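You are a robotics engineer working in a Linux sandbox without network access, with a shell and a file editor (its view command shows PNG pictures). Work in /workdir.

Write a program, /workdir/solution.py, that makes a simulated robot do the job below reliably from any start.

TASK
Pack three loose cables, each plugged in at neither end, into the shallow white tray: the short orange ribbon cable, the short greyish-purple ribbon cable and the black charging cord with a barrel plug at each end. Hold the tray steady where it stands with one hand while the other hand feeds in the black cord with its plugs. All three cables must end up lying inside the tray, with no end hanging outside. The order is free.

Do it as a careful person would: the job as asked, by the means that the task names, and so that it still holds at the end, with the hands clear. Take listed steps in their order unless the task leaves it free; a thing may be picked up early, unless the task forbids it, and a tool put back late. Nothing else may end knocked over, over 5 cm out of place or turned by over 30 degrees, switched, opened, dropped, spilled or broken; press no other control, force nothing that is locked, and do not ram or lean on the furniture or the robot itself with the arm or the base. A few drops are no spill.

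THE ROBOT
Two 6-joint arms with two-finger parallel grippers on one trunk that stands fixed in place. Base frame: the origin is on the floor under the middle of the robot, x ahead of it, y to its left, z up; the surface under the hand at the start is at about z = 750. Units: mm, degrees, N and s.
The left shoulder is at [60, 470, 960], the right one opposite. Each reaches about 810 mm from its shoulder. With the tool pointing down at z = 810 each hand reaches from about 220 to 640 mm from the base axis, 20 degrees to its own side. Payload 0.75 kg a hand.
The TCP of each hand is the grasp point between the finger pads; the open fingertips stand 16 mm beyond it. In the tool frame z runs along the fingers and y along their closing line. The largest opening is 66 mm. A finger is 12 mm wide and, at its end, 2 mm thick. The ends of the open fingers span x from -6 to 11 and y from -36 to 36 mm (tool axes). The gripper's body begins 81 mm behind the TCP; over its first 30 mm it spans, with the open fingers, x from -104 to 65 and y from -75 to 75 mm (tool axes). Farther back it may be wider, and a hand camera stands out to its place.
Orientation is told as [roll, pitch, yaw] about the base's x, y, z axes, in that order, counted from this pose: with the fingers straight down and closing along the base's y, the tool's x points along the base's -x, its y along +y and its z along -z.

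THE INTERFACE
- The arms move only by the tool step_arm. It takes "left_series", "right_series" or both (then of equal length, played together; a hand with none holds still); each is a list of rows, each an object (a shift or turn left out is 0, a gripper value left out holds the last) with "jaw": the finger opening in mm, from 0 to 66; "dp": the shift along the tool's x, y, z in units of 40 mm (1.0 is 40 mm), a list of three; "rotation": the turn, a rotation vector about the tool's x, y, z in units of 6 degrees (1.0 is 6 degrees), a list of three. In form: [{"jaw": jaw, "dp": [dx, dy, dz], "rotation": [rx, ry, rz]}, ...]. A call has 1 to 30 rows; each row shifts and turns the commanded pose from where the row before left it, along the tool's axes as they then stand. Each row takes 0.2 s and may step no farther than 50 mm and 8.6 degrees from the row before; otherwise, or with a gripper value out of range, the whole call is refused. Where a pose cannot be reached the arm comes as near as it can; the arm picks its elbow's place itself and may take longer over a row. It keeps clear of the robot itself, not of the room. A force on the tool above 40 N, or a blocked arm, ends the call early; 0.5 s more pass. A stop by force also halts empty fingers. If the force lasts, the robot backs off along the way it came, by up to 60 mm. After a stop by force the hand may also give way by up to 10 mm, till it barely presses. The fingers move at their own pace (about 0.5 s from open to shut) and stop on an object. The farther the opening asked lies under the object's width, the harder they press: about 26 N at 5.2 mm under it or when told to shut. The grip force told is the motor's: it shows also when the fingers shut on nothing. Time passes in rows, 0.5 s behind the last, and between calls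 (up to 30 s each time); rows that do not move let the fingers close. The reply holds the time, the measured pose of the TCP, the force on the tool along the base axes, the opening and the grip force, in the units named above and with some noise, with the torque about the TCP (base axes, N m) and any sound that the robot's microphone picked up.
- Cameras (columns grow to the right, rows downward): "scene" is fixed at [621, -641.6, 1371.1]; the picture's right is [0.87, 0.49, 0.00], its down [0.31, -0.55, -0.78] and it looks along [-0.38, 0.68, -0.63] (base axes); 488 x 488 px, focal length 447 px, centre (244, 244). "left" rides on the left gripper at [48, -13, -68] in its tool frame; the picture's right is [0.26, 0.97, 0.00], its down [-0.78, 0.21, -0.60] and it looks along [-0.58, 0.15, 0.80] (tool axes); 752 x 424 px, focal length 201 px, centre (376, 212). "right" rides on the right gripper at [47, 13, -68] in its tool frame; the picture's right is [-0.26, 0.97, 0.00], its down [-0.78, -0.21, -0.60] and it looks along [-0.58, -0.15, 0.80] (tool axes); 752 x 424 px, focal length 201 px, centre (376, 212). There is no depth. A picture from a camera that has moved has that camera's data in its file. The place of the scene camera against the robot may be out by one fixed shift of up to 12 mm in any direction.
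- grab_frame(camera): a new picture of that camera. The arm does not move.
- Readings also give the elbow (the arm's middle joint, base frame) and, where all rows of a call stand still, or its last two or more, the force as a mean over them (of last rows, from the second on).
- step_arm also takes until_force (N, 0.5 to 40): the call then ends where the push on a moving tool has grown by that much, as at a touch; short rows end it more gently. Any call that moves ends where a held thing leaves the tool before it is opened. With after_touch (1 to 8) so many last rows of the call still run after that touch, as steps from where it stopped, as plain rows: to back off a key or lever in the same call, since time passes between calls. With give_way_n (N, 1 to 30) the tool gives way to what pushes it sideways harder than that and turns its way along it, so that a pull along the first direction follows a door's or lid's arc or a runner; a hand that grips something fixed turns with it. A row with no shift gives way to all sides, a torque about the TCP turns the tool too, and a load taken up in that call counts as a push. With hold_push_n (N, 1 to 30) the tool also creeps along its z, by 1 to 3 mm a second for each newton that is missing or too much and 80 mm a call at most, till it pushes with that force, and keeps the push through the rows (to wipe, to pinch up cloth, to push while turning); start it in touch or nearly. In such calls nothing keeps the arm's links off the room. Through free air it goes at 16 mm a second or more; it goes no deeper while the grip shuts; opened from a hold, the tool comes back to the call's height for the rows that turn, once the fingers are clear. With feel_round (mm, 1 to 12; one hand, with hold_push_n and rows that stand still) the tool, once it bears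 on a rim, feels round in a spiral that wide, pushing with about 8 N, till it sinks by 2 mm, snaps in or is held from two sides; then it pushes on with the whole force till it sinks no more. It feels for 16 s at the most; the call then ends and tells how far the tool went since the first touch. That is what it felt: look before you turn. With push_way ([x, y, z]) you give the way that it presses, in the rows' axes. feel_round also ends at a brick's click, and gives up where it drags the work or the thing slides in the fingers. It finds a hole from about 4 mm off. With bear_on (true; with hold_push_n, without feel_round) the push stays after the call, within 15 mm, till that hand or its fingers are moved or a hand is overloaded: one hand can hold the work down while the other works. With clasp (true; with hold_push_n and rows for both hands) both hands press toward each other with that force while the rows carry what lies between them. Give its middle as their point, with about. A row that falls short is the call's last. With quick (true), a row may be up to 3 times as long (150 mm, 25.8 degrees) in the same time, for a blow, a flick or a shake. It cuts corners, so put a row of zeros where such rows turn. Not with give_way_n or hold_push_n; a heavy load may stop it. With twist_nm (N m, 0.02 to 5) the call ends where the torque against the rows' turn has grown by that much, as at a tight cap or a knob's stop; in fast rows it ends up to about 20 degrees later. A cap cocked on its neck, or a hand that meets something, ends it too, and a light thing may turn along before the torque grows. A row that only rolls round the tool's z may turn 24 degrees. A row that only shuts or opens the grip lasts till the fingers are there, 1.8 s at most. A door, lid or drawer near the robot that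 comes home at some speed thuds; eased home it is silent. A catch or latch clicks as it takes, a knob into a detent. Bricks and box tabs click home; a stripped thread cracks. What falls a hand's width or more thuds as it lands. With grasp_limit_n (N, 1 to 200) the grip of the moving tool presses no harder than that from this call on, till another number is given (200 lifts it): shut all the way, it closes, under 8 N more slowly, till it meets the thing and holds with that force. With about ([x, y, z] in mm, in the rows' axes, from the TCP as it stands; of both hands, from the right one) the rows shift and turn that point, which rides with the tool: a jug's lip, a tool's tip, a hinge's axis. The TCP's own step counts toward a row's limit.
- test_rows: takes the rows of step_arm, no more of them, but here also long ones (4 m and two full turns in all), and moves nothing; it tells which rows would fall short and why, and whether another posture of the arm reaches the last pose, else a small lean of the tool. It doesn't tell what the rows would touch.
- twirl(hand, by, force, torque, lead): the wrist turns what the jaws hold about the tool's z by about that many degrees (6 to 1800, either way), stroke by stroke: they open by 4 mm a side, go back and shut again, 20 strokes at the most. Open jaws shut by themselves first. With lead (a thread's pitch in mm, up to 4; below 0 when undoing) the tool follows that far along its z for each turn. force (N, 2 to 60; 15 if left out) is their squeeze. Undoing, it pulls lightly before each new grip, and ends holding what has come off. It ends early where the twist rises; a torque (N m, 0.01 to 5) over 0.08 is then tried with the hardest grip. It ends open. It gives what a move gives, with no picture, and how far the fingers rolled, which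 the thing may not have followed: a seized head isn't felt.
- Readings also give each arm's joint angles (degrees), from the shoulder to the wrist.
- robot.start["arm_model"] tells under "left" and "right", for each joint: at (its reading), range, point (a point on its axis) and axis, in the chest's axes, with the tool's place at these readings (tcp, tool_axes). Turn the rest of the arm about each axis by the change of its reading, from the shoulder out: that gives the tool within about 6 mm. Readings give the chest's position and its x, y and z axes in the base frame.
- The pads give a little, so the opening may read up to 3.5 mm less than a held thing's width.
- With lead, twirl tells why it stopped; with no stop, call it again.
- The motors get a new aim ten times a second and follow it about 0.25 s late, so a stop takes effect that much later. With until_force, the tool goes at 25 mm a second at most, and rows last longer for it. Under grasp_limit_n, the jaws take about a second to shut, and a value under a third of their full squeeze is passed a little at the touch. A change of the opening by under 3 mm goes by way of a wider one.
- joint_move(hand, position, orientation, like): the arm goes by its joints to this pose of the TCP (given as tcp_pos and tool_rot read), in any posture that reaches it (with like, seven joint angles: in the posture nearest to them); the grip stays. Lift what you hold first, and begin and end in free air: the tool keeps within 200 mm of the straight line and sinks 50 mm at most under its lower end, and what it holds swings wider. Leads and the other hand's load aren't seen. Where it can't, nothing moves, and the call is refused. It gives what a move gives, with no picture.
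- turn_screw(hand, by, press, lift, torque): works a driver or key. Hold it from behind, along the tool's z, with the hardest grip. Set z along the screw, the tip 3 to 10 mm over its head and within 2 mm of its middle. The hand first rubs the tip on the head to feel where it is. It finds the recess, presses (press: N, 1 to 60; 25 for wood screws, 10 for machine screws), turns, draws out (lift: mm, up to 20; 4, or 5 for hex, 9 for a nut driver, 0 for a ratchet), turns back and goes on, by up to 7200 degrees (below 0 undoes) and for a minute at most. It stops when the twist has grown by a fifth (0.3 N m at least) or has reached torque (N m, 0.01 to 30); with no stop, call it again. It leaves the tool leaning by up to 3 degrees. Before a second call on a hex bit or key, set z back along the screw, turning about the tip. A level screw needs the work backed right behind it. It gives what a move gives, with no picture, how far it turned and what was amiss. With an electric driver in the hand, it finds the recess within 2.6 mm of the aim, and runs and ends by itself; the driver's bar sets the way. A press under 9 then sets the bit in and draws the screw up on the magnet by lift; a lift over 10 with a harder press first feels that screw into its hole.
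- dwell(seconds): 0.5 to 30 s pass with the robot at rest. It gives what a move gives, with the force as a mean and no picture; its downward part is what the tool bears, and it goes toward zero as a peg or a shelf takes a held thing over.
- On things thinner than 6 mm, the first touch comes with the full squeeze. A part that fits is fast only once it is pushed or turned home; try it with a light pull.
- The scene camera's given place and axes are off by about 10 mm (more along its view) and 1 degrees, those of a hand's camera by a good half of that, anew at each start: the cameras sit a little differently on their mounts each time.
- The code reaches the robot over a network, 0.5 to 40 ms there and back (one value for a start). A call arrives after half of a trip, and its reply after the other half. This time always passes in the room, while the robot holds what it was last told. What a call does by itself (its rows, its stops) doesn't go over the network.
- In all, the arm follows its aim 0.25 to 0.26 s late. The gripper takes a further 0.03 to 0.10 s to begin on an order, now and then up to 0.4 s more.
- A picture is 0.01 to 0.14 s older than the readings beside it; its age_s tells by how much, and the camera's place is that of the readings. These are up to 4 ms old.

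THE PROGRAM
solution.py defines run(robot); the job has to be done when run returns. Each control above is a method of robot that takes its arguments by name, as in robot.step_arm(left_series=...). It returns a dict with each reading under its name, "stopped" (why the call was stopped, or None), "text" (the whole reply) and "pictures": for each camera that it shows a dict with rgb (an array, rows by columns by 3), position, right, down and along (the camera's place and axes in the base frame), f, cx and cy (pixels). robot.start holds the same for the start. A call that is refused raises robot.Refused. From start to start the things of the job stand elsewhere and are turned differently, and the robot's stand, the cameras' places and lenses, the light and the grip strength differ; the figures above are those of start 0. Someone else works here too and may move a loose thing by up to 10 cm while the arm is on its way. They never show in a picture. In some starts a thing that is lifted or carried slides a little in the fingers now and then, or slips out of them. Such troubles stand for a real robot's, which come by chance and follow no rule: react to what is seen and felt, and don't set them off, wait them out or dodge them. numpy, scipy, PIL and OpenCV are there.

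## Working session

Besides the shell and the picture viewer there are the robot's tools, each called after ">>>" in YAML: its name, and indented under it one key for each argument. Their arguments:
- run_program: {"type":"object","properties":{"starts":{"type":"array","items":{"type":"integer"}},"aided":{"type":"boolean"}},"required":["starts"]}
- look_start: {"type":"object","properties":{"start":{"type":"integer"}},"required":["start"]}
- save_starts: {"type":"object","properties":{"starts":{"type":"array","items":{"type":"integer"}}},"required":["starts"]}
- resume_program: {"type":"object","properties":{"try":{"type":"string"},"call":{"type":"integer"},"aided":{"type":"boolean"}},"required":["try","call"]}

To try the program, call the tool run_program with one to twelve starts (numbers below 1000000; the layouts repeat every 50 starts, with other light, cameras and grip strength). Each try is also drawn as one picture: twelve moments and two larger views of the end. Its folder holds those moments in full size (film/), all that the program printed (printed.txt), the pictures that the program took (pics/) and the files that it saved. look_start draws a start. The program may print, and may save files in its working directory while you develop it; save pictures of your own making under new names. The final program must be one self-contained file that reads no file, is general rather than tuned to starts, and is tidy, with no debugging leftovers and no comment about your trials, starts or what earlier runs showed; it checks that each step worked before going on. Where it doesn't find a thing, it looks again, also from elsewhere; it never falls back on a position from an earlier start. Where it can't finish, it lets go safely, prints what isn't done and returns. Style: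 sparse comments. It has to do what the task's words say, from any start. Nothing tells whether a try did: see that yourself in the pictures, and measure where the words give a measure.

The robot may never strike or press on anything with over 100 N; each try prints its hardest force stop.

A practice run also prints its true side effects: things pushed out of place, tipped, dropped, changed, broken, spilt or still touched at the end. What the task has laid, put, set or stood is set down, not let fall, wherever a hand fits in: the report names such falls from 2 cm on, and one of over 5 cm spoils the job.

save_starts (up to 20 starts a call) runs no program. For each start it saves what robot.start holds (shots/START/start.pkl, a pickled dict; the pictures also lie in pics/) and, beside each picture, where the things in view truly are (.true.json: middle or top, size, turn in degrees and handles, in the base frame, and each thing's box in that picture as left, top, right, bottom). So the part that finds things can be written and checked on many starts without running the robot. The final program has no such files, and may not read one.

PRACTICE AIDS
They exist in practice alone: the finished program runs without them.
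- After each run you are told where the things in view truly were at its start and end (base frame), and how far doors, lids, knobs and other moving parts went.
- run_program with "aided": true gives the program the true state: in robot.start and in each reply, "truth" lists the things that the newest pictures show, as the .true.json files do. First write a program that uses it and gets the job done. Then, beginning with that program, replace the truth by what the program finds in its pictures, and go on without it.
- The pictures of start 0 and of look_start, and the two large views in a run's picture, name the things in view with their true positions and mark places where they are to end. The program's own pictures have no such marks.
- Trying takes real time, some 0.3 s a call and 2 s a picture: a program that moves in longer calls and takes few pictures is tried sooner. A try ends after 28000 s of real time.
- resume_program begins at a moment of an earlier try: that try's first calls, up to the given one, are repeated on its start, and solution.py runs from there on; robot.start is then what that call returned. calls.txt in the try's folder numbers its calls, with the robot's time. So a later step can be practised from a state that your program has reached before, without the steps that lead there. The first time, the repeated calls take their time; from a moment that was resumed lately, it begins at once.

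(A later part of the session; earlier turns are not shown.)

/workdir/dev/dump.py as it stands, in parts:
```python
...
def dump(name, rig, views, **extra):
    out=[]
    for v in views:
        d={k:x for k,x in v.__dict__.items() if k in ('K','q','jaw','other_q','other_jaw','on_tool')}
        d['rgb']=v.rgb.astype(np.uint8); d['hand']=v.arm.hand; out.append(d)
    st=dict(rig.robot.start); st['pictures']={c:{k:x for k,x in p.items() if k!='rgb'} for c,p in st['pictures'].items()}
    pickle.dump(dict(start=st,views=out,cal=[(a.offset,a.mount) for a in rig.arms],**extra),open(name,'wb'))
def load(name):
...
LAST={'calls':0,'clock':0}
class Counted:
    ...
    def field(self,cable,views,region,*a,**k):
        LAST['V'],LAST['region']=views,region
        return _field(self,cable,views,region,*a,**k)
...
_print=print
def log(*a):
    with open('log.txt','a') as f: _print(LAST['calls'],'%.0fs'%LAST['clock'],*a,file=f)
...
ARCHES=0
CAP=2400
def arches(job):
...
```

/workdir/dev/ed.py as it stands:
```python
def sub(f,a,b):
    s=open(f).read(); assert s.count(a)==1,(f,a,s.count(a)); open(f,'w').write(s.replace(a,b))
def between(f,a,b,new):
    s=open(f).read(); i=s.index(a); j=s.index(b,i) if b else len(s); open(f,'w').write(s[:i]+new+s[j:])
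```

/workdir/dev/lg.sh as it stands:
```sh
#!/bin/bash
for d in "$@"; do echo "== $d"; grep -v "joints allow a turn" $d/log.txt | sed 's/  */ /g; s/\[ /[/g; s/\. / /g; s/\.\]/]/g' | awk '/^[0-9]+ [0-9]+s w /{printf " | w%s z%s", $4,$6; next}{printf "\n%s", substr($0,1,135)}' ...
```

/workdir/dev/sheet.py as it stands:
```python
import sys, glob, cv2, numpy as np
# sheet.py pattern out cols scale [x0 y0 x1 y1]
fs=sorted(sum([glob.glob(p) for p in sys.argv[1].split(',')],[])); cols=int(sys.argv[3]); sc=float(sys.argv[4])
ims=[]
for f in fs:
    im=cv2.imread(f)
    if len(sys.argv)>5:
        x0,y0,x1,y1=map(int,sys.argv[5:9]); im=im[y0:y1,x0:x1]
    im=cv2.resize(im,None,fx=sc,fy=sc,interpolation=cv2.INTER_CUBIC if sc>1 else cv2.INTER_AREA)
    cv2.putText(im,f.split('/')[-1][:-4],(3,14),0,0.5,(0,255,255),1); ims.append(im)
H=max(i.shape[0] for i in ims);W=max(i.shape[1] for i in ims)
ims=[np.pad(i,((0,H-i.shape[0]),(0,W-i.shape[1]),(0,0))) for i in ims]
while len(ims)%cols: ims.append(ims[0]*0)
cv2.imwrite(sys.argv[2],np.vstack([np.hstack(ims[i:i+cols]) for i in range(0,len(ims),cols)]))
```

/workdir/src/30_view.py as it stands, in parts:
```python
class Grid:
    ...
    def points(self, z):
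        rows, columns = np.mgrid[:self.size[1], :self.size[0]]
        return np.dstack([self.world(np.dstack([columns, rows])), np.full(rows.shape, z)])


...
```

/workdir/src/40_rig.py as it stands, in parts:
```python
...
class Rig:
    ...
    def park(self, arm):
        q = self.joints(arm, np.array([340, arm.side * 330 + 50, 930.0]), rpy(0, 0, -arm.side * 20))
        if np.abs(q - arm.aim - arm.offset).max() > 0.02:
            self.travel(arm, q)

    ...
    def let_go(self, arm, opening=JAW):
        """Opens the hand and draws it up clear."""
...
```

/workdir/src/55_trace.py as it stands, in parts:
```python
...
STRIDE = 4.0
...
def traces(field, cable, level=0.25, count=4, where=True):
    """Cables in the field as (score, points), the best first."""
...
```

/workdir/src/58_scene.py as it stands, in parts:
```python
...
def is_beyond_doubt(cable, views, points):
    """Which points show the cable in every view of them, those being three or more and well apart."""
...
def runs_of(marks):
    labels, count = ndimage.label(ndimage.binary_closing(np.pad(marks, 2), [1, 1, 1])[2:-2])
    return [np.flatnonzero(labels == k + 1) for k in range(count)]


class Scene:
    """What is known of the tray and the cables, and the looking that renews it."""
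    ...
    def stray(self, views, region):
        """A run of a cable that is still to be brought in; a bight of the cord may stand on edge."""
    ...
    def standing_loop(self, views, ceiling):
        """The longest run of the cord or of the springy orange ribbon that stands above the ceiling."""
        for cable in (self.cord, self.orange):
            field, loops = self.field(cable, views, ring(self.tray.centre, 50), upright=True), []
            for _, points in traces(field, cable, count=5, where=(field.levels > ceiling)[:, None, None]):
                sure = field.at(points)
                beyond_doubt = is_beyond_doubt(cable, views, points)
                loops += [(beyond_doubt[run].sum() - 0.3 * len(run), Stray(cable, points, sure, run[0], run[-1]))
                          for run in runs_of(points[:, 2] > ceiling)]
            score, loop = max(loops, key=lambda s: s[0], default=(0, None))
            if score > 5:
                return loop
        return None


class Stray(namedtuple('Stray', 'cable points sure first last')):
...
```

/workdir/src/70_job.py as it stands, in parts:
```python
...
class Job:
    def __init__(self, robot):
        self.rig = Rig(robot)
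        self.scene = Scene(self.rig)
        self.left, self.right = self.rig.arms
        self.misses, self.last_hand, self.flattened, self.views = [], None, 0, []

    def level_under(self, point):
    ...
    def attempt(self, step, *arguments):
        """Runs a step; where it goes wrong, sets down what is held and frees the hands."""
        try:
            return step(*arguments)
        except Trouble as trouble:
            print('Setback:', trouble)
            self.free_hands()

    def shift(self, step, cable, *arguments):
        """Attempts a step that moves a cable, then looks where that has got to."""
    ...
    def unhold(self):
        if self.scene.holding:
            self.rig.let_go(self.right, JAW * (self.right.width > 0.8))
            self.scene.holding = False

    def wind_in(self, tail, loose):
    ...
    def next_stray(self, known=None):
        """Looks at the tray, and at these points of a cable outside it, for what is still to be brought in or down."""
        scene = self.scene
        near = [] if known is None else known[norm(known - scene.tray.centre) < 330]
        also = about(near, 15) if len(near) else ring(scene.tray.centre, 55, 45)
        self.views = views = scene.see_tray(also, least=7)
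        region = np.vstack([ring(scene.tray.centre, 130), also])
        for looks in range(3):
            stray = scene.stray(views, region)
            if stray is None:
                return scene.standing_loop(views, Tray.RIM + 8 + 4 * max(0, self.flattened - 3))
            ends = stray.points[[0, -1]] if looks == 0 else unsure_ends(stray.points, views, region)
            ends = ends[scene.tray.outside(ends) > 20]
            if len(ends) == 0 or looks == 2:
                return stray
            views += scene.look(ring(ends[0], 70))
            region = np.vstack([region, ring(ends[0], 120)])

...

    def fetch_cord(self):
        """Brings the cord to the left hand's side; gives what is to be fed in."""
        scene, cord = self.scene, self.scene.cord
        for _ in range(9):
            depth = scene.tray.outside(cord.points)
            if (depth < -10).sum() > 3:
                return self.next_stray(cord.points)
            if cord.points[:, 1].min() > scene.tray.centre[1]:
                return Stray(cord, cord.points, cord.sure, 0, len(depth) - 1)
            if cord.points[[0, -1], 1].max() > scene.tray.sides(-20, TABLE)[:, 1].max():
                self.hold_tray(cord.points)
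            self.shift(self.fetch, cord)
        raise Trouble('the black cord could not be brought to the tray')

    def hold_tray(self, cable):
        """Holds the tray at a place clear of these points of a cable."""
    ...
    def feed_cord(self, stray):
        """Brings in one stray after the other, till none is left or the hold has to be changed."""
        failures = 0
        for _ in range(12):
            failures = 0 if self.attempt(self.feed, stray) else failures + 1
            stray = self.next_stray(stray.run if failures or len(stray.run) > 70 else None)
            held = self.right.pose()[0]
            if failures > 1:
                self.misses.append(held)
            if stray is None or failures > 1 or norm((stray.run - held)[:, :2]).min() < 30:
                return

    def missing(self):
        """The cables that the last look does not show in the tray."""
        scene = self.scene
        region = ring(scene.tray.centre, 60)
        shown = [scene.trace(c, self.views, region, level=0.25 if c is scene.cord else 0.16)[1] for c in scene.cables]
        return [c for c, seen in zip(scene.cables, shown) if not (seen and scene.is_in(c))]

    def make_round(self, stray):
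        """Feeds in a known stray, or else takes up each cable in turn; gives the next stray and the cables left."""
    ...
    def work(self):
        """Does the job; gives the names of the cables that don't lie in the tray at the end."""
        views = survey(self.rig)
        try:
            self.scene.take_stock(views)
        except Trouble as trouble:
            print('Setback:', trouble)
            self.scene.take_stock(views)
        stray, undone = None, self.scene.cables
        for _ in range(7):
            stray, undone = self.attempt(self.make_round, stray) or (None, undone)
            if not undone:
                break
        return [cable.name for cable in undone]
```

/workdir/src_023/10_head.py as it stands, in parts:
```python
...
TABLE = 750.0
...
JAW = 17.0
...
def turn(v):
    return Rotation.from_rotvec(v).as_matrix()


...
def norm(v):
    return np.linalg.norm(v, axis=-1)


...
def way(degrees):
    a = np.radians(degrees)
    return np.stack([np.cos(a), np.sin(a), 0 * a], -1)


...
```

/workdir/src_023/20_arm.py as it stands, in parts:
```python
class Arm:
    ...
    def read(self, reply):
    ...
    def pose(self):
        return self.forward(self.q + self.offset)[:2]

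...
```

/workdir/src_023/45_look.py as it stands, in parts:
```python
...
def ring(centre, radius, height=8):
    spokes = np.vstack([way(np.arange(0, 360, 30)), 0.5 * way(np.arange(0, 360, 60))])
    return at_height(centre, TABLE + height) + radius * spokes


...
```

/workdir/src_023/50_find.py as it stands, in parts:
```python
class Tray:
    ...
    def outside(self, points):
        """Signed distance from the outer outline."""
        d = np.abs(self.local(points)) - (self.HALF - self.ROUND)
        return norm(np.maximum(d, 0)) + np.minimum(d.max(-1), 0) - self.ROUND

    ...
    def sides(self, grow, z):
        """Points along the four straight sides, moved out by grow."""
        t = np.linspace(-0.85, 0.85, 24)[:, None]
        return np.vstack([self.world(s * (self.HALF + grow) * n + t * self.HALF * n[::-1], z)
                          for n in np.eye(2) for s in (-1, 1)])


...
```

View /workdir/v/s.png

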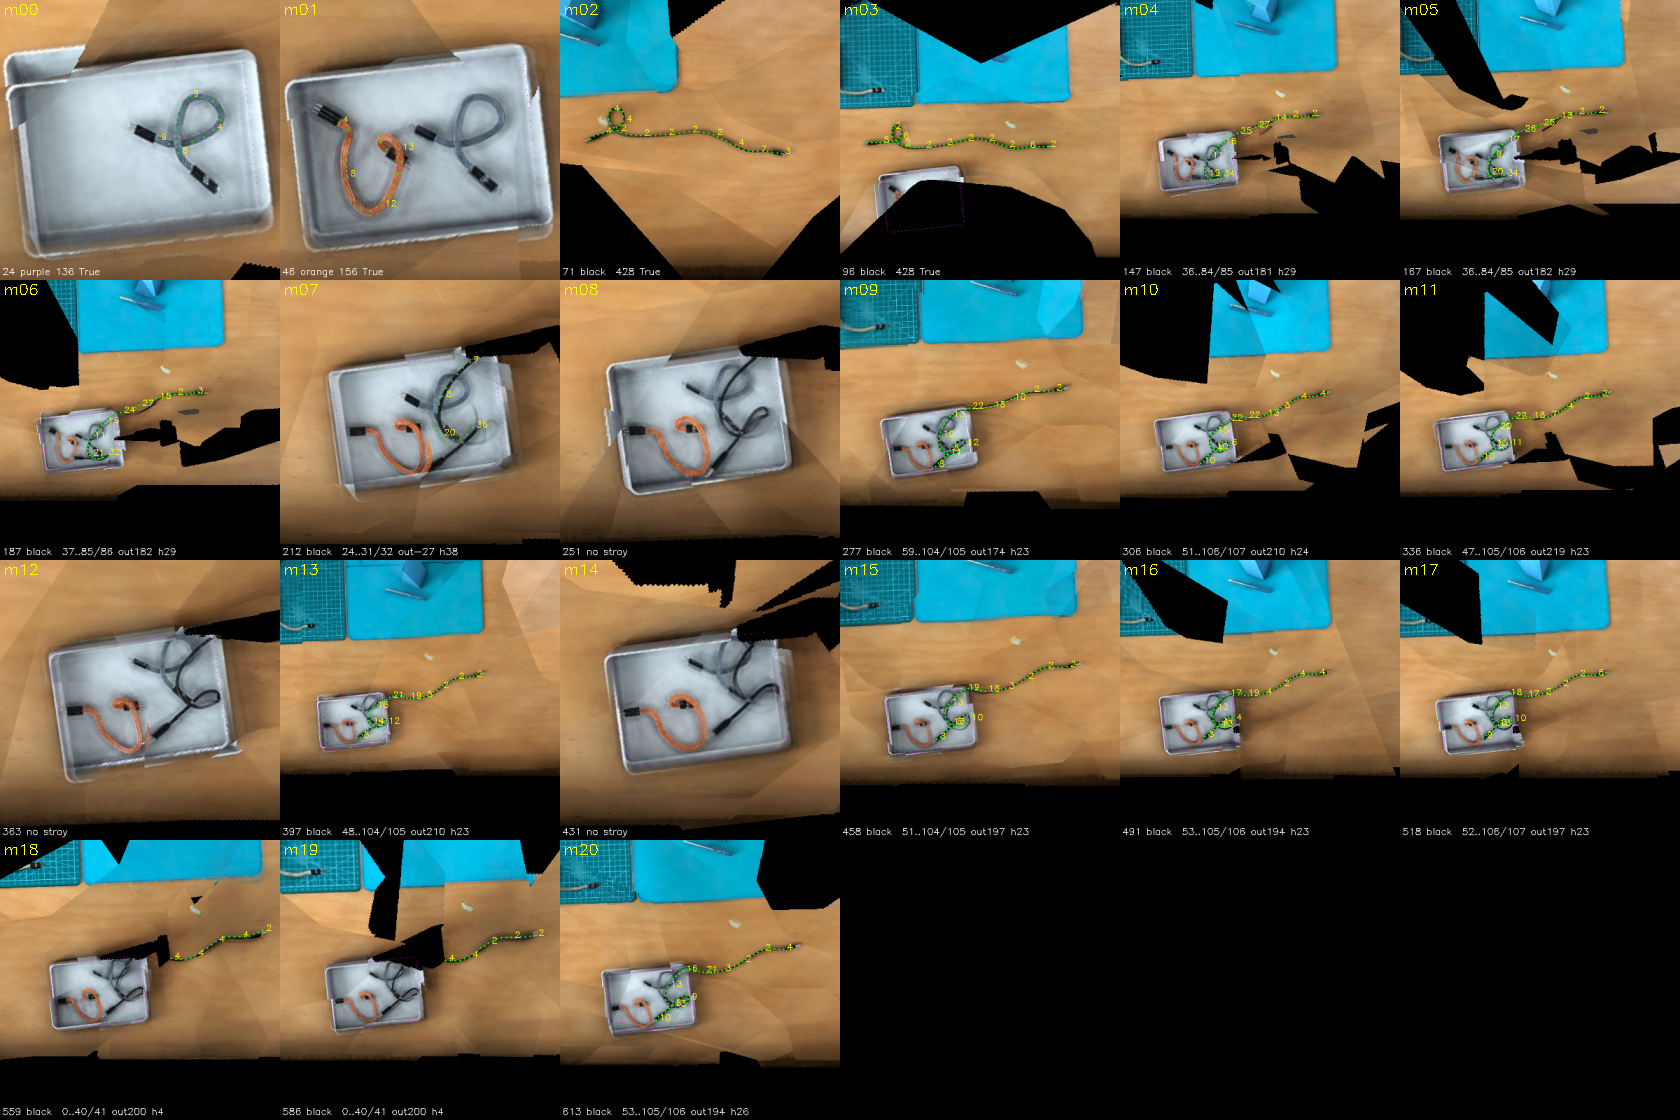

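```bash
cd /workdir; cat > /tmp/e9.py <<'E'
exec(open('dev/ed.py').read())
J='src/70_job.py'
sub(J,'''        self.misses, self.last_hand, self.flattened, self.views = [], None, 0, []
''','''        self.misses, self.last_hand, self.views = [], None, []
        self.flattened, self.stalled = 0, False
''')
sub(J,'''        if self.scene.holding:
            self.rig.let_go(self.right, JAW''','''        if self.scene.holding:
            with suppress(Trouble):
                self.rig.park(self.left)
            self.rig.let_go(self.right, JAW''')
sub(J,'''            if len(ends) == 0 or looks == 2:
                return stray
''','''            if len(ends) == 0 or looks == 2:
                stray.cable.points, stray.cable.sure = stray.points, stray.sure
                return stray
''')
sub(J,'''    def fetch_cord(self):
''','''    def is_trailing(self, points):
        """Whether a cable trails out of the tray to the right, where the holding arm is in the way."""
        tray = self.scene.tray
        length = (tray.outside(points) > 0).sum() * STRIDE
        return length > (50 if self.stalled else 130) and points[[0, -1], 1].min() < tray.sides(12, TABLE)[:, 1].min()

    def fetch_cord(self):
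''')
sub(J,'''            if (depth < -10).sum() > 3:
''','''            if (depth < -10).sum() > 3 and not self.is_trailing(cord.points):
''')
sub(J,'''            held = self.right.pose()[0]
            if failures > 1:
                self.misses.append(held)
            if stray is None or failures > 1 or norm((stray.run - held)[:, :2]).min() < 30:
                return
''','''            held, self.stalled = self.right.pose()[0], failures > 1
            if self.stalled:
                self.misses.append(held)
            if not stray or self.stalled or self.is_trailing(stray.points) or norm((stray.run - held)[:, :2]).min() < 30:
                return
''')
sub(J,'''        if stray is None:
            for ribbon in (scene.purple, scene.orange):''','''        if stray is None or self.is_trailing(stray.points):
            for ribbon in (scene.purple, scene.orange):''')
sub(J,'''        for _ in range(7):
            stray, undone''','''        for _ in range(9):
            stray, undone''')
E
python3 /tmp/e9.py; awk 'length>120' src/*.py; sed -n '/def is_trailing/,$p' src/70_job.py
```

```text
            if not stray or self.stalled or self.is_trailing(stray.points) or norm((stray.run - held)[:, :2]).min() < 30:
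    def is_trailing(self, points):
        """Whether a cable trails out of the tray to the right, where the holding arm is in the way."""
        tray = self.scene.tray
        length = (tray.outside(points) > 0).sum() * STRIDE
        return length > (50 if self.stalled else 130) and points[[0, -1], 1].min() < tray.sides(12, TABLE)[:, 1].min()

    def fetch_cord(self):
        """Brings the cord to the left hand's side; gives what is to be fed in."""
        scene, cord = self.scene, self.scene.cord
        for _ in range(9):
            depth = scene.tray.outside(cord.points)
            if (depth < -10).sum() > 3 and not self.is_trailing(cord.points):
                return self.next_stray(cord.points)
            if cord.points[:, 1].min() > scene.tray.centre[1]:
                return Stray(cord, cord.points, cord.sure, 0, len(depth) - 1)
            if cord.points[[0, -1], 1].max() > scene.tray.sides(-20, TABLE)[:, 1].max():
                self.hold_tray(cord.points)
            self.shift(self.fetch, cord)
        raise Trouble('the black cord could not be brought to the tray')

    def hold_tray(self, cable):
        """Holds the tray at a place clear of these points of a cable."""
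        for attempt in range(6):
            if self.scene.holding:
                return
            if attempt:
                self.scene.see_tray()
            self.attempt(self.hold, cable)
        if not self.scene.holding:
            raise Trouble('the tray could not be held')

    def feed_cord(self, stray):
        """Brings in one stray after the other, till none is left or the hold has to be changed."""
        failures = 0
        for _ in range(12):
            failures = 0 if self.attempt(self.feed, stray) else failures + 1
            stray = self.next_stray(stray.run if failures or len(stray.run) > 70 else None)
            held, self.stalled = self.right.pose()[0], failures > 1
            if self.stalled:
                self.misses.append(held)
            if not stray or self.stalled or self.is_trailing(stray.points) or norm((stray.run - held)[:, :2]).min() < 30:
                return

    def missing(self):
        """The cables that the last look does not show in the tray."""
        scene = self.scene
        region = ring(scene.tray.centre, 60)
        shown = [scene.trace(c, self.views, region, level=0.25 if c is scene.cord else 0.16)[1] for c in scene.cables]
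        return [c for c, seen in zip(scene.cables, shown) if not (seen and scene.is_in(c))]

    def make_round(self, stray):
        """Feeds in a known stray, or else takes up each cable in turn; gives the next stray and the cables left."""
        scene = self.scene
        if stray is None or self.is_trailing(stray.points):
            for ribbon in (scene.purple, scene.orange):
                self.attempt(self.pack_ribbon, ribbon)
            stray = self.attempt(self.fetch_cord)
        if stray is not None:
            self.hold_tray(stray.run)
            self.attempt(self.feed_cord, stray)
        self.unhold()
        stray = self.next_stray()
        if stray is not None:
            return stray, [stray.cable]
        undone = self.missing()
        for cable in undone:
            self.attempt(self.locate, cable, cable.points)
        return None, undone

    def work(self):
        """Does the job; gives the names of the cables that don't lie in the tray at the end."""
        views = survey(self.rig)
        try:
            self.scene.take_stock(views)
        except Trouble as trouble:
            print('Setback:', trouble)
            self.scene.take_stock(views)
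        stray, undone = None, self.scene.cables
        for _ in range(9):
            stray, undone = self.attempt(self.make_round, stray) or (None, undone)
            if not undone:
                break
        return [cable.name for cable in undone]
```

```bash
cd /workdir; cat > /tmp/e10.py <<'E'
exec(open('dev/ed.py').read())
J='src/70_job.py'
sub(J,'''                stray.cable.points, stray.cable.sure = stray.points, stray.sure
                return stray
''','''                return stray
''')
sub(J,'''            if not stray or self.stalled or self.is_trailing(stray.points) or norm((stray.run - held)[:, :2]).min() < 30:
                return
''','''            if self.stalled:
                return
''')
sub(J,'''            held, self.stalled = self.right.pose()[0], failures > 1
            if self.stalled:
                self.misses.append(held)
            if self.stalled:
                return
''','''            held, self.stalled = self.right.pose()[0], failures > 1
            if self.stalled:
                self.misses.append(held)
                return
            if stray is None or self.is_trailing(stray.points) or norm((stray.run - held)[:, :2]).min() < 30:
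                return
''')
between(J,'    def make_round(self','    def work(self','''    def make_round(self, stray):
        """Feeds in a known stray, or else takes up each cable in turn."""
        if stray is None:
            for ribbon in (self.scene.purple, self.scene.orange):
                self.attempt(self.pack_ribbon, ribbon)
            stray = self.fetch_cord()
        if stray is not None:
            self.hold_tray(stray.run)
            self.feed_cord(stray)

    def review(self):
        """Looks with both hands off the tray; gives the next stray to feed in and the cables that are left."""
        self.unhold()
        stray = self.next_stray()
        if stray is not None and not self.is_trailing(stray.points):
            return stray, [stray.cable]
        undone = [cable for cable in self.missing() if stray is None or cable is not stray.cable]
        for cable in undone:
            self.attempt(self.locate, cable, cable.points)
        if stray is not None:
            stray.cable.points, stray.cable.sure = stray.points, stray.sure
            undone.append(stray.cable)
        return None, undone

''')
sub(J,'''            stray, undone = self.attempt(self.make_round, stray) or (None, undone)
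''','''            self.attempt(self.make_round, stray)
            stray, undone = self.attempt(self.review) or (None, undone)
''')
E
python3 /tmp/e10.py; awk 'length>120' src/*.py; cat > /tmp/early.py <<'E'
_fc=Job.fetch_cord
def early(self):
    sc,cord=self.scene,self.scene.cord
    for _ in range(4):
        if LAST.get('early'): break
        if cord.points[[0,-1],1].max()>sc.tray.centre[1]+30:
            LAST['early']=1; return Stray(cord,cord.points,cord.sure,0,len(cord.points)-1)
        self.shift(self.fetch,cord)
    return _fc(self)
Job.fetch_cord=early
E
sh dev/mk.sh /tmp/early.py; cp -r src src_026
```

```text
(no output)
```

>>> run_program:
  starts: [76,11,57,70]
  aided: true

```text
start 76: the program ran to its end; ended at 1097 s after 403 calls; force stops 0; side effects: none; picture: runs/027_start76/film.png
truly, at the start (base frame, mm): rainbow jumper ribbon middle [346.0, -16.0, 756.0]; cube tray middle [285.0, 147.0, 760.0], turned -84.0 degrees; purple jumper ribbon middle [369.0, 387.0, 754.0]; barrel plug middle [447.0, -165.0, 753.0], turned -115.0 degrees; barrel plug middle [358.0, -350.0, 753.0], turned -100.0 degrees; white ribbon connector middle [496.0, 233.0, 753.0], turned -85.0 degrees; white jumper ribbon middle [498.0, 308.0, 771.0]; rainbow ribbon plug middle [360.0, 23.0, 751.0], turned 179.0 degrees; spare power lead middle [404.0, -178.0, 754.0]; purple ribbon connector middle [353.0, 357.0, 754.0], turned -90.0 degrees; rainbow ribbon connector middle [360.0, -29.0, 751.0], turned -90.0 degrees; navy ribbon plug middle [503.0, 361.0, 768.0], turned -89.0 degrees; violet ribbon plug middle [510.0, 356.0, 768.0], turned -89.0 degrees; white ribbon plug middle [521.0, 359.0, 768.0], turned -89.0 degrees; short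 capacitor middle [542.0, 353.0, 768.0], turned -89.0 degrees; wired breadboard middle [541.0, 338.0, 756.0], turned -89.0 degrees
truly, at the end (base frame, mm): rainbow jumper ribbon middle [256.0, 189.0, 760.0]; cube tray middle [284.0, 143.0, 760.0], turned -83.0 degrees; purple jumper ribbon middle [280.0, 139.0, 758.0]; barrel plug middle [245.0, 166.0, 758.0], turned 77.0 degrees; barrel plug middle [258.0, 134.0, 764.0], turned -117.0 degrees; navy ribbon plug middle [503.0, 361.0, 768.0], turned -89.0 degrees; white jumper ribbon middle [498.0, 308.0, 771.0]; white ribbon plug middle [521.0, 359.0, 768.0], turned -89.0 degrees; rainbow ribbon plug middle [294.0, 205.0, 755.0], turned 132.0 degrees; short capacitor middle [542.0, 353.0, 768.0], turned -89.0 degrees; grey jumper wire middle [564.0, 378.0, 792.0]; medium capacitor middle [552.0, 360.0, 769.0], turned -89.0 degrees; wired breadboard middle [541.0, 338.0, 756.0], turned -89.0 degrees; controller board middle [546.0, 392.0, 760.0], turned 91.0 degrees; navy jumper ribbon middle [580.0, 359.0, 792.0]; white ribbon connector middle [496.0, 233.0, 753.0], turned -85.0 degrees
truly, parts that move: number pad send key slides from 0 (shut) to 1 (open) mm: -0 at the start, -0 to -0 on the way, -0 at the end; number pad delete key slides from 0 (shut) to 1 (open) mm: -0 at the start, -0 to -0 on the way, -0 at the end
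All three cables lie in the tray.

start 11: the program ran to its end; ended at 1148 s after 458 calls; force stops 0; side effects: none; picture: runs/027_start11/film.png
truly, at the start (base frame, mm): rainbow jumper ribbon middle [399.0, -68.0, 755.0]; cube tray middle [391.0, 70.0, 760.0], turned 177.0 degrees; purple jumper ribbon middle [419.0, 337.0, 754.0]; barrel plug middle [513.0, -216.0, 753.0], turned 173.0 degrees; barrel plug middle [327.0, -251.0, 753.0], turned 162.0 degrees; rainbow ribbon plug middle [409.0, -26.0, 751.0], turned -179.0 degrees; purple ribbon connector middle [403.0, 307.0, 754.0], turned -90.0 degrees; rainbow ribbon connector middle [411.0, -79.0, 751.0], turned -90.0 degrees; white ribbon connector middle [546.0, 183.0, 753.0], turned -85.0 degrees; white jumper ribbon middle [548.0, 258.0, 771.0]; spare power lead middle [482.0, -290.0, 753.0]; short capacitor middle [592.0, 302.0, 768.0], turned -89.0 degrees; wired breadboard middle [591.0, 288.0, 756.0], turned -89.0 degrees; medium capacitor middle [602.0, 310.0, 769.0], turned -89.0 degrees; grey jumper wire middle [614.0, 328.0, 792.0]; navy jumper ribbon middle [630.0, 309.0, 792.0]
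truly, at the end (base frame, mm): rainbow jumper ribbon middle [432.0, 65.0, 761.0]; cube tray middle [389.0, 68.0, 760.0], turned 176.0 degrees; purple jumper ribbon middle [392.0, 90.0, 758.0]; barrel plug middle [385.0, 106.0, 758.0], turned 139.0 degrees; barrel plug middle [358.0, 44.0, 758.0], turned 160.0 degrees; navy ribbon plug middle [553.0, 311.0, 768.0], turned -89.0 degrees; white jumper ribbon middle [548.0, 258.0, 771.0]; white ribbon plug middle [571.0, 309.0, 768.0], turned -89.0 degrees; short capacitor middle [592.0, 302.0, 768.0], turned -89.0 degrees; grey jumper wire middle [614.0, 328.0, 792.0]; controller board middle [596.0, 342.0, 760.0], turned 91.0 degrees; medium capacitor middle [602.0, 310.0, 769.0], turned -89.0 degrees; laptop down key middle [582.0, 501.0, 768.0], slid to -0.0 (shut 0.0, open 1.0); laptop right key middle [590.0, 484.0, 768.0], slid to -0.0 (shut 0.0, open 1.0); wired breadboard middle [591.0, 288.0, 756.0], turned -89.0 degrees; number pad zero key middle [601.0, 463.0, 768.0], slid to -0.0 (shut 0.0, open 1.0)
truly, parts that move: laptop left key slides from 0 (shut) to 1 (open) mm: -0 at the start, -0 to -0 on the way, -0 at the end; laptop altgr key slides from 0 (shut) to 1 (open) mm: -0 at the start, -0 to -0 on the way, -0 at the end; laptop down key slides from 0 (shut) to 1 (open) mm: -0 at the start, -0 to -0 on the way, -0 at the end; laptop right key slides from 0 (shut) to 1 (open) mm: -0 at the start, -0 to -0 on the way, -0 at the end; number pad zero key slides from 0 (shut) to 1 (open) mm: -0 at the start, -0 to -0 on the way, -0 at the end
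All three cables lie in the tray.

start 57: the program ran to its end; ended at 1144 s after 458 calls; force stops 0; side effects: none; picture: runs/027_start57/film.png
truly, at the start (base frame, mm): rainbow jumper ribbon middle [380.0, -50.0, 760.0]; cube tray middle [280.0, 164.0, 760.0], turned -161.0 degrees; purple jumper ribbon middle [369.0, 337.0, 754.0]; barrel plug middle [435.0, -91.0, 753.0], turned -53.0 degrees; barrel plug middle [331.0, -173.0, 753.0], turned 114.0 degrees; spare power lead middle [363.0, -102.0, 753.0]; rainbow ribbon connector middle [361.0, -79.0, 752.0], turned -90.0 degrees; rainbow ribbon plug middle [360.0, -27.0, 752.0], turned -179.0 degrees; purple ribbon connector middle [353.0, 307.0, 754.0], turned -90.0 degrees; white jumper ribbon middle [498.0, 258.0, 771.0]; purple ribbon plug middle [353.0, 363.0, 754.0], turned 180.0 degrees; white ribbon connector middle [496.0, 183.0, 753.0], turned -85.0 degrees; grey jumper wire middle [564.0, 328.0, 792.0]; navy jumper ribbon middle [580.0, 309.0, 792.0]; medium capacitor middle [552.0, 310.0, 769.0], turned -89.0 degrees; wired breadboard middle [541.0, 288.0, 756.0], turned -89.0 degrees
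truly, at the end (base frame, mm): rainbow jumper ribbon middle [236.0, 170.0, 764.0]; cube tray middle [279.0, 158.0, 760.0], turned -158.0 degrees; purple jumper ribbon middle [286.0, 179.0, 770.0]; barrel plug middle [281.0, 168.0, 760.0], turned -27.0 degrees; barrel plug middle [256.0, 146.0, 757.0], turned 177.0 degrees; navy ribbon plug middle [503.0, 311.0, 768.0], turned -89.0 degrees; violet ribbon plug middle [510.0, 306.0, 768.0], turned -89.0 degrees; white ribbon plug middle [521.0, 309.0, 768.0], turned -89.0 degrees; white jumper ribbon middle [498.0, 258.0, 771.0]; grey jumper wire middle [564.0, 328.0, 792.0]; purple ribbon plug middle [274.0, 200.0, 755.0], turned 130.0 degrees; short capacitor middle [542.0, 303.0, 768.0], turned -89.0 degrees; controller board middle [546.0, 342.0, 760.0], turned 91.0 degrees; medium capacitor middle [552.0, 310.0, 769.0], turned -89.0 degrees; laptop right key middle [540.0, 484.0, 768.0], slid to -0.0 (shut 0.0, open 1.0); number pad zero key middle [551.0, 463.0, 768.0], slid to -0.0 (shut 0.0, open 1.0)
truly, parts that move: laptop right key slides from 0 (shut) to 1 (open) mm: -0 at the start, -0 to -0 on the way, -0 at the end; number pad zero key slides from 0 (shut) to 1 (open) mm: -0 at the start, -0 to -0 on the way, -0 at the end; laptop down key slides from 0 (shut) to 1 (open) mm: -0 at the start, -0 to -0 on the way, -0 at the end; number pad delete key slides from 0 (shut) to 1 (open) mm: -0 at the start, -0 to -0 on the way, -0 at the end; laptop left key slides from 0 (shut) to 1 (open) mm: -0 at the start, -0 to -0 on the way, -0 at the end; number pad send key slides from 0 (shut) to 1 (open) mm: -0 at the start, -0 to -0 on the way, -0 at the end
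Setback: stopped in row 2 (left hand): the held thing left the tool; the commanded pose is now the measured one
All three cables lie in the tray.

start 70: the program ran to its end; ended at 1394 s after 557 calls; force stops 0; side effects: none; picture: runs/027_start70/film.png
truly, at the start (base frame, mm): rainbow jumper ribbon middle [413.0, -8.0, 770.0]; cube tray middle [392.0, 110.0, 760.0], turned -177.0 degrees; purple jumper ribbon middle [419.0, 387.0, 754.0]; barrel plug middle [488.0, -68.0, 753.0], turned -98.0 degrees; barrel plug middle [448.0, -133.0, 753.0], turned 11.0 degrees; spare power lead middle [411.0, -55.0, 753.0]; rainbow ribbon connector middle [410.0, -29.0, 752.0], turned -89.0 degrees; rainbow ribbon plug middle [409.0, 23.0, 752.0], turned -4.0 degrees; purple ribbon connector middle [403.0, 357.0, 754.0], turned -90.0 degrees; white ribbon connector middle [546.0, 234.0, 753.0], turned -85.0 degrees; white jumper ribbon middle [548.0, 309.0, 771.0]; purple ribbon plug middle [403.0, 413.0, 754.0], turned 180.0 degrees; navy ribbon plug middle [553.0, 361.0, 768.0], turned -89.0 degrees; violet ribbon plug middle [560.0, 356.0, 768.0], turned -89.0 degrees; white ribbon plug middle [571.0, 359.0, 768.0], turned -89.0 degrees; mini screwdriver middle [610.0, 31.0, 756.0], turned -106.0 degrees
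truly, at the end (base frame, mm): rainbow jumper ribbon middle [397.0, 90.0, 766.0]; cube tray middle [389.0, 105.0, 760.0], turned -174.0 degrees; purple jumper ribbon middle [367.0, 109.0, 758.0]; barrel plug middle [363.0, 105.0, 761.0], turned -177.0 degrees; barrel plug middle [378.0, 88.0, 758.0], turned -106.0 degrees; navy ribbon plug middle [553.0, 361.0, 768.0], turned -89.0 degrees; white jumper ribbon middle [548.0, 309.0, 771.0]; violet ribbon plug middle [560.0, 356.0, 768.0], turned -89.0 degrees; white ribbon plug middle [571.0, 359.0, 768.0], turned -89.0 degrees; short capacitor middle [592.0, 353.0, 768.0], turned -89.0 degrees; grey jumper wire middle [614.0, 378.0, 792.0]; medium capacitor middle [602.0, 361.0, 769.0], turned -89.0 degrees; white ribbon connector middle [546.0, 234.0, 753.0], turned -85.0 degrees; wired breadboard middle [591.0, 338.0, 756.0], turned -89.0 degrees; controller board middle [596.0, 392.0, 760.0], turned 91.0 degrees; purple ribbon connector middle [341.0, 121.0, 758.0], turned 125.0 degrees
truly, parts that move: parts scale tare button slides from 0 (shut) to 2 (open) mm: -0 at the start, -0 to -0 on the way, -0 at the end
Setback: stopped in row 14 (right hand): the held thing left the tool; the commanded pose is now the measured one
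All three cables lie in the tray.
```

```bash
cd /workdir; cat src/*.py > solution.py; python3 -c "import solution"; N=60 dev/lg.sh runs/027_start{76,11,57,70}; rm -rf v/e; mkdir v/e; for s in 76 11 57 70; do cp $(ls runs/027_start$s/m*.png | tail -1) v/e/$s.png; done; python3 dev/sheet.py 'v/e/*.png' v/s.png 4 1.0
```

```text
== runs/027_start76

1 28s stow purple l cost 0.0 [367.8 399.4 750 ] [301.1 118.2] yaw -160 -30 [0 0] [0 0] | w1.1 z-1.2
24 76s stow orange l cost 0.3 [330.3 -4.5 750 ] [260.4 194.1] yaw -139 -30 [0 0] [0 0] | w1.3 z-0.4
49 138s fetch black r cost 0.4 [446.2 -156.9 750 ] [400 0] yaw 62 -135 [0 0] [0 -14] | w5.4 z-0.7
76 195s fetch black l cost 0.6 [395.9 -3.9 750 ] [390.6 249.4] yaw 288 -18 [-7 7] [0 7] | w5.6 z0.5
113 274s hold [287.3 95.6 770.9] w 0.0 lean 55
113 274s wind_in black l cost 7.6 [390.9 235.7 750 ] [259.8 146.1] yaw 95 +0 [0 7] [7 7] | w5.7 z-0.2
148 369s m04 black 40..89/90 out185 h29 tray [283.7 152.3] 97
174 465s m05 black 36..85/86 out181 h28 tray [281.3 145.1] 97
174 465s m06 NOT WHOLE black 444
176 498s fetch black r cost 0.4 [377.8 -90.4 750 ] [400 0] yaw -86 +162 [0 0] [0 -14] | w5.8 z-0.8
200 545s m07 NOT WHOLE black 344
214 584s fetch black l cost 0.5 [407.4 9.4 750 ] [391.7 247.2] yaw 262 +8 [0 14] [0 7] | w5.3 z0.4
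241 642s m09 NOT WHOLE black 340
268 714s m11 black 0..46/101 out55 h23 tray [281.5 144.5] 97
280 749s hold [262.4 67.4 758.8] w 2.3 lean 5
280 749s wind_in black l cost 3.8 [365.3 193 750 ] [268.5 152.4] yaw 327 +91 [7 0] [28 35] | w1.9 z-1.2
308 804s m12 black 32..60/85 out23 h23 tray [280.4 145 ] 98
308 804s tuck_in black l cost 8.2 [361.9 96.5 761.5] [294.6 95.7] yaw -111 +0 [14 21] [21 42] | w2.2 z-0.3
337 875s m13 no stray tray [280 144.6] 98
356 933s m14 no stray tray [279.9 143.7] 98
356 933s m15 NOT WHOLE black 360
366 972s m16 NOT WHOLE black 388
388 1030s m18 no stray tray [280.2 143.4] 98
402 1071s m19 no stray tray [280.4 143.6] 97
402 1071s All three cables lie in the tray.
== runs/027_start11

1 28s stow purple l cost 0.0 [414 350.4 750 ] [356 100.5] yaw -171 +0 [0 0] [0 0] | w1.1 z-0.5
23 84s hand_over orange r cost 0.2 [384.8 -52.7 750 ] [260 -30] yaw 64 +0 [0 0] [7 0] | w0.0 z-0.6
49 140s stow orange l cost 0.7 [258.8 -39.2 752.6] [426.5 57.2] yaw -120 +0 [7 7] [0 7] | w0.1 z-1.8
74 197s fetch black r cost 0.0 [332.3 -249 750 ] [300 -35.2] yaw 160 -61 [0 0] [0 0] | w5.1 z-0.1
99 264s fetch black l cost 0.9 [302.7 -37 750 ] [262.3 154 ] yaw 284 -14 [0 7] [7 0] | w5.2 z0.8
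126 315s m04 NOT WHOLE black 432
142 362s hold [461.5 45.3 768.5] w 1.7 lean 55
142 362s wind_in black l cost 5.0 [267 154.5 750 ] [371.5 60 ] yaw 278 +215 [7 0] [0 21] | w5.7 z1.1
179 451s m06 black 0..65/107 out183 h21 tray [388.5 75.5] -2
214 572s m07 black 0..65/106 out183 h20 tray [387.6 73.8] -3
215 596s fetch black r cost 0.1 [455.9 -152.7 750 ] [400 -36.5] yaw 16 +100 [0 0] [0 0] | w5.1 z-0.5
240 647s fetch black l cost 2.2 [407.5 -47.4 750 ] [262.2 154.1] yaw 300 -30 [-14 21] [7 0] | w5.3 z0.8
286 749s m10 black 13..106/107 out107 h23 tray [387.4 74.1] -3
294 775s hold [459.3 44.3 768.4] w 2.1 lean 55
294 775s wind_in black l cost 1.5 [261.5 149.5 750 ] [411.8 83 ] yaw 88 +22 [7 0] [0 14] | w5.5 z1.3
321 824s m11 black 30..92/104 out25 h41 tray [386.6 74.4] -2
321 824s tuck_in black l cost 0.8 [291.7 77 779.5] [360.5 69.2] yaw 113 +0 [0 14] [0 14] | w1.0 z-2.0
348 878s m12 black 2..39/53 out17 h26 tray [387.4 74.3] -3
348 878s tuck_in black l cost 3.3 [321 7.3 754.8] [333.9 64.3] yaw -16 +0 [-21 0] [-14 7] | w2.4 z-3.1
377 942s m13 black 10..35/65 out18 h25 tray [386.9 74.1] -3
377 942s tuck_in black l cost 1.5 [295.8 113.4 750 ] [353.6 89.7] yaw 82 +0 [-7 0] [0 0] | w2.2 z3.3
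407 1011s m14 black 59..81/106 out-17 h46 tray [387.1 74.3] -3
407 1011s lay_over black l cost 0.1 [347.6 71.8 788.5] [387.5 68.1] yaw 85 +0 [0 7] [0 7] | w1.5 z-2.0
438 1072s m15 no stray tray [386.9 74.6] -3
457 1127s m16 no stray tray [385.5 72.5] -3
457 1127s All three cables lie in the tray.
== runs/027_start57

1 29s stow purple l cost 0.0 [387.5 332.2 750 ] [327.8 154.2] yaw 84 -30 [0 0] [0 0] | w0.8 z1.7
23 71s untangle orange l cost 1.3 [373 -61.1 750 ] [373 -61.1] yaw 171 +0 [-21 7] [-21 7]
33 93s Setback: stopped in row 2 (left hand): the held thing left the tool; the commanded pose is now the measured one
59 154s m01 NOT WHOLE black 428
77 215s untangle orange l cost 0.9 [350.4 -42.1 760.8] [350.4 -42.1] yaw 1 +0 [-14 0] [-14 7] | w0.0 z-2.7
87 229s untangle black r cost 2.7 [323.3 -179.7 750 ] [320 -582.8] yaw 289 +160 [7 -21] [0 0] | w4.9 z2.6
128 322s hand_over orange r cost 0.2 [360.1 -68.5 750 ] [340 10] yaw -3 +0 [-7 0] [-7 0] | w0.2 z2.5
153 380s stow orange l cost 0.6 [333 8.3 750 ] [241.5 159.3] yaw -8 +60 [0 0] [7 0] | w0.8 z0.8
175 434s fetch black r cost 0.4 [306.5 -192.1 750 ] [400 0] yaw 68 -4 [0 0] [-7 -7] | w5.3 z1.9
200 489s fetch black l cost 0.9 [401.6 -1.9 750 ] [407.7 256 ] yaw 60 +30 [0 7] [0 7] | w5.4 z1.6
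236 564s hold [292 130.1 776.2] w 0.2 lean 55
236 564s wind_in black l cost 5.5 [406.9 254.2 750 ] [294.4 155.9] yaw 77 -184 [0 7] [7 35] | w5.1 z2.7
273 655s m10 black 0..78/79 out251 h26 tray [276 167] 19
299 736s m11 black 31..106/107 out244 h23 tray [273.2 159.3] 19
299 736s m12 NOT WHOLE black 208
300 760s fetch black r cost 0.4 [383.1 -115.4 750 ] [400 0] yaw 44 -143 [0 0] [0 -14] | w5.2 z2.1
325 806s fetch black l cost 0.7 [436.2 12.5 750 ] [407.1 253.7] yaw 293 -23 [-7 14] [0 7] | w2.2 z2.1
371 909s m15 black 0..75/107 out79 h23 tray [273.8 162.1] 21
382 941s hold [247.3 115.6 774.1] w 0.1 lean 55
382 941s wind_in black l cost 4.6 [389.7 187 750 ] [251.5 148.7] yaw 350 -49 [0 0] [7 28] | w5.3 z3.9
410 990s m16 black 41..62/107 out26 h23 tray [275.6 165 ] 20
410 990s tuck_in black l cost 2.3 [357 116.9 764.9] [320.5 178.7] yaw 64 +0 [14 21] [7 14] | w1.8 z0.7
439 1067s m17 no stray tray [276.4 165 ] 20
457 1121s m18 no stray tray [272.5 156.5] 22
457 1121s All three cables lie in the tray.
== runs/027_start70

12 60s stow purple l cost 0.0 [437.6 370.4 750 ] [375.2 97.8] yaw 35 +0 [0 0] [0 0] | w1.7 z0.9
35 106s untangle orange l cost 0.5 [404.4 -28.8 777.2] [404.4 -28.8] yaw -65 +0 [-7 14] [-7 14] | w0.0 z-1.3
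43 126s untangle black r cost 2.7 [488 -66.4 750 ] [370 -541.8] yaw -106 +2 [-7 -35] [0 0] | w5.3 z1.8
51 143s Setback: stopped in row 14 (right hand): the held thing left the tool; the commanded pose is now the measured one
89 241s untangle orange l cost 0.5 [397.7 -17.9 785.5] [397.7 -17.9] yaw 83 +0 [0 14] [0 14] | w0.1 z-3.7
100 256s untangle black r cost 0.0 [453.6 -158 750 ] [370 -540.4] yaw -115 +12 [0 0] [0 0] | w5.6 z-1.1
142 353s hand_over orange r cost 0.6 [393.6 -13.1 770.5] [260 -30] yaw 115 +0 [0 -7] [7 -7] | w0.1 z-2.4
169 412s stow orange l cost 0.5 [289 -32.4 772.3] [438.9 111.2] yaw -143 -30 [7 7] [0 0] | w0.1 z-4.7
191 455s m07 NOT WHOLE orange None
203 496s stow orange l cost 0.2 [259.5 -17.6 753.1] [412.3 124.1] yaw -162 +30 [7 0] [0 0] | w0.0 z-0.7
226 554s fetch black r cost 0.0 [410.2 -144.2 750 ] [350 -14.9] yaw 112 +3 [0 0] [0 0] | w5.0 z-0.9
253 611s fetch black l cost 1.0 [362.5 -25.4 750 ] [264.4 181.7] yaw 318 -48 [-7 7] [7 0] | w5.0 z-0.6
290 684s hold [468.2 81.6 768.1] w 2.0 lean 55
290 684s wind_in black l cost 5.2 [265.5 182.7 750 ] [375.5 84.8] yaw 297 +193 [7 -7] [-7 21] | w5.3 z-0.0
327 782s m12 black 49..113/114 out214 h21 tray [390.5 99.2] 6
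362 902s m13 black 41..106/107 out214 h22 tray [389.8 99.2] 6
362 902s m14 NOT WHOLE black 268
364 935s fetch black r cost 0.0 [341.8 -170.2 750 ] [300 -14] yaw 36 -111 [0 0] [0 0] | w5.5 z-1.1
388 985s fetch black l cost 0.7 [303.6 -14.1 750 ] [262.4 182.4] yaw 268 +2 [0 0] [7 0] | w5.3 z0.3
433 1090s m17 black 0..67/108 out59 h22 tray [389.8 99.1] 6
443 1119s hold [467.6 81.5 768.6] w 1.6 lean 55
443 1119s wind_in black l cost 4.9 [262 166.3 750 ] [364.1 95.2] yaw 64 -325 [7 7] [-28 14] | w5.2 z-0.2
472 1182s m18 orange 16..18/19 out7 h34 tray [389.5 100.8] 5
472 1182s tuck_in orange l cost 3.0 [378 41.3 776.5] [373.9 83.6] yaw 76 +0 [7 35] [7 21] | w0.2 z-1.6
501 1240s m19 orange 23..37/38 out-28 h38 tray [389.1 101.3] 6
501 1240s lay_over orange l cost 0.3 [373.6 86.6 779.5] [363.6 87.8] yaw -96 +0 [0 14] [0 14] | w0.3 z0.9
517 1273s TEXT heard: thud
536 1310s m20 no stray tray [389.3 101.1] 6
556 1364s m21 no stray tray [388.3 100.3] 5
556 1364s All three cables lie in the tray.
```

View /workdir/v/s.png

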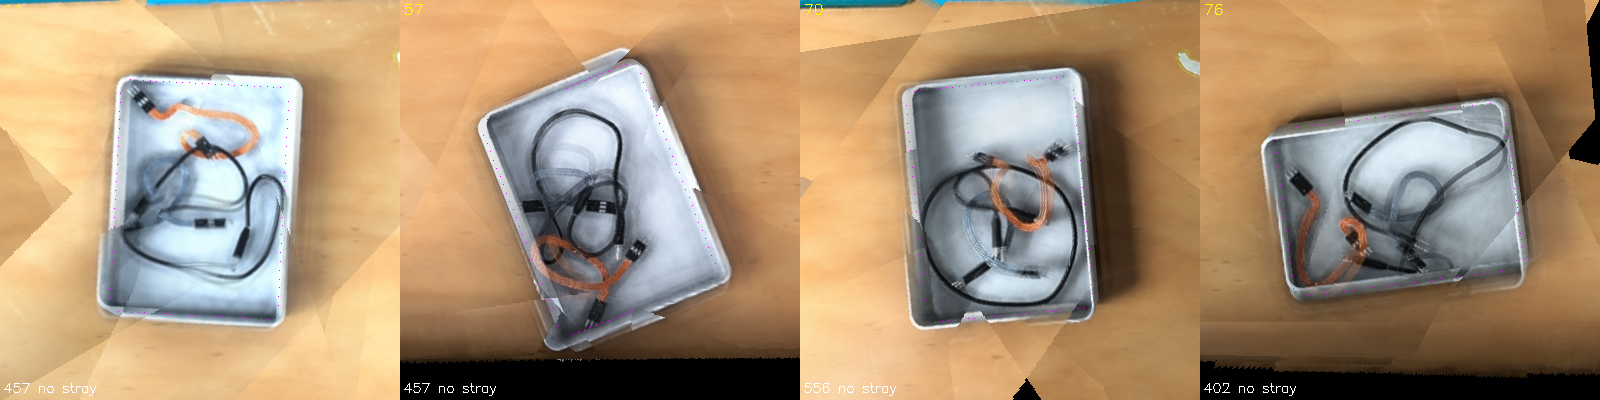

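```bash
cd /workdir; awk '$1>=508 && $1<=523' runs/027_start70/moves.txt | cut -c1-170; ls runs/027_start70/pics | awk -F_ '$1>=500 && $1<=526' | grep png | tr '\n' ' '; cat > /tmp/t7.py <<'E'
import sys,glob
exec(''.join(open(f).read() for f in sorted(glob.glob('/workdir/src/*.py')))+open('/workdir/dev/dump.py').read())
for d in sum([sorted(glob.glob(g)) for g in sys.argv[1:]],[]):
    ms=[m[1] for m in (re.search(r'm(\d\d) no stray',l) for l in open(d+'/log.txt')) if m]
    for m in ms[-2:]:
        if not os.path.exists(d+'/v%s.pkl'%m): continue
        rig,V,D=load(d+'/v%s.pkl'%m); sc=Scene(rig); sc.tray=Tray(*D['tray']); c=sc.purple; ceiling=778
        F=sc.field(c,V,ring(sc.tray.centre,50),upright=True); L=[]
        for _,P in traces(F,c,count=5,where=(F.levels>ceiling)[:,None,None]):
            b=is_beyond_doubt(c,V,P); L+=[(b[r].sum()-0.3*len(r),len(r),len(P),P[r,2].max()-750) for r in runs_of(P[:,2]>ceiling)]
        _print(d[-11:],m,np.round(max(L,default=(0,)),1),flush=True)
E
export OMP_NUM_THREADS=1; (python3 /tmp/t7.py 'runs/027*' 'runs/026*' 'runs/025*' > /tmp/a1.txt 2>&1 & python3 /tmp/t7.py 'runs/02[012]*' > /tmp/a2.txt 2>&1; wait); cat /tmp/a1.txt /tmp/a2.txt | grep -v "\[0\]" 
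```

```text
508 l 2 goal [373.6  87.2 783.8] err [-0.3 -1.3 -1.5] F [-0.4  1.2  4.7] w 0.3 {'grasp_limit_n': 15} 
509 l 4 goal [363.6  87.8 765.9] err [ 2.9 -2.   4.5] F [ 3.4 -3.8  5.7] w 0.3  
510 l 3 goal [363.6  87.8 763.4] err [ 2.7 -1.7  3.9] F [ 2.9 -3.3  5.4] w 0.3  
511 l 3 goal [363.6  87.8 760.9] err [ 2.3 -1.5  4.1] F [ 2.7 -0.5  6.1] w 0.3  
512 l 3 goal [363.6  87.8 758.4] err [ 2.1 -2.   3.7] F [ 4.4 -2.5  5.8] w 0.3  
513 l 3 goal [363.6  87.8 755.9] err [ 1.4 -1.9  3.8] F [ 1.3 -1.9  6.1] w 0.3  
514 l 3 goal [363.6  87.8 753.4] err [ 1.6 -2.   4.8] F [-0.6  0.9  7.1] w 0.3  
515 l 3 goal [363.6  87.8 750.9] err [ 1.8 -2.4  6.8] F [-2.8  4.2  9.2] w 0.4  
516 l 1 goal [365.5  85.3 757.7] err [ 0.2  0.1 -0.4] F [-2.2  3.3  3. ] w 0.4  
517 l 2 goal [365.5  85.3 757.7] err [ 0.3 -0.3 -0.1] F [-2.6  1.9  2.5] w 16.9  
518 l 5 goal [365.4  86.  773.7] err [-0.1  0.7 -0.3] F [ 7.5 -8.4 -8.7] w 17.1  
519 l 6 goal [365.1  93.5 822. ] err [ 0.4 -1.3  1.2] F [  7.9 -10.4  -7.6] w 17.1  
520 l 4 goal [365.   96.2 843.8] err [ 0.3  0.9 -1.3] F [-1.6  1.2 -9.6] w 17.1  
521 l 2 goal [365.   96.2 843.8] err [ 2.2 -0.1  2.4] F [ 7.7 -8.2 -5.9] w 0.1 {'grasp_limit_n': 15} 
523 l 32 goal [334.8 170.4 820.6] err [ 1.6 -1.3  1.2] F [11.5 -6.2 -8.6] w 0.1  
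510_left.png 512_left.png 514_left.png 516_left.png 519_left.png 521_left.png 523_left.png 525_left.png 027_start57 17 [ 3.6  8.  17.  34.5]
027_start57 18 [ 2.7 11.  21.  36.1]
026_start76 12 [-1.5  5.  30.  37.5]
026_start76 14 [ 0.4  2.  13.  28.5]
025_start53 12 [-0.9  3.  32.  31.5]
025_start57 14 [-0.5  5.  34.  28.5]
025_start76 09 [-0.6  2.  32.  28.5]
021_start11 12 [ 3.2  6.  37.  34.5]
021_start12 11 [-0.9  3.  32.  31.5]
021_start26 09 [ 0.4  2.   2.  52.5]
021_start26 10 [-0.7  9.  37.  46.5]
021_start29 18 [ 0.1  3.  39.  28.5]
022_start11 28 [ 0.5  5.  39.  31.5]
022_start11 29 [ 0.7  1.  29.  28.5]
022_start17 19 [-0.6  2.   2.  46.5]
022_start18 12 [-0.6  2.  32.  33.7]
022_start18 13 [-0.5  5.  38.  43.5]
022_start20 22 [ 0.7  1.  18.  28.5]
```

```bash
cd /workdir; cat > /tmp/e11.py <<'E'
exec(open('dev/ed.py').read())
sub('src/58_scene.py','''        """The longest run of the cord or of the springy orange ribbon that stands above the ceiling."""
        for cable in (self.cord, self.orange):''','''        """The longest run of a cable that stands above the ceiling."""
        for cable in self.cables:''')
E
python3 /tmp/e11.py; rm -rf src_027; cp -r src src_027; sed -i 's/^CAP=2400/CAP=2600/' dev/dump.py; sh dev/mk.sh; df -h /workdir | tail -1
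```

```text
/dev/vda        252G   12G   70G  15% /
```

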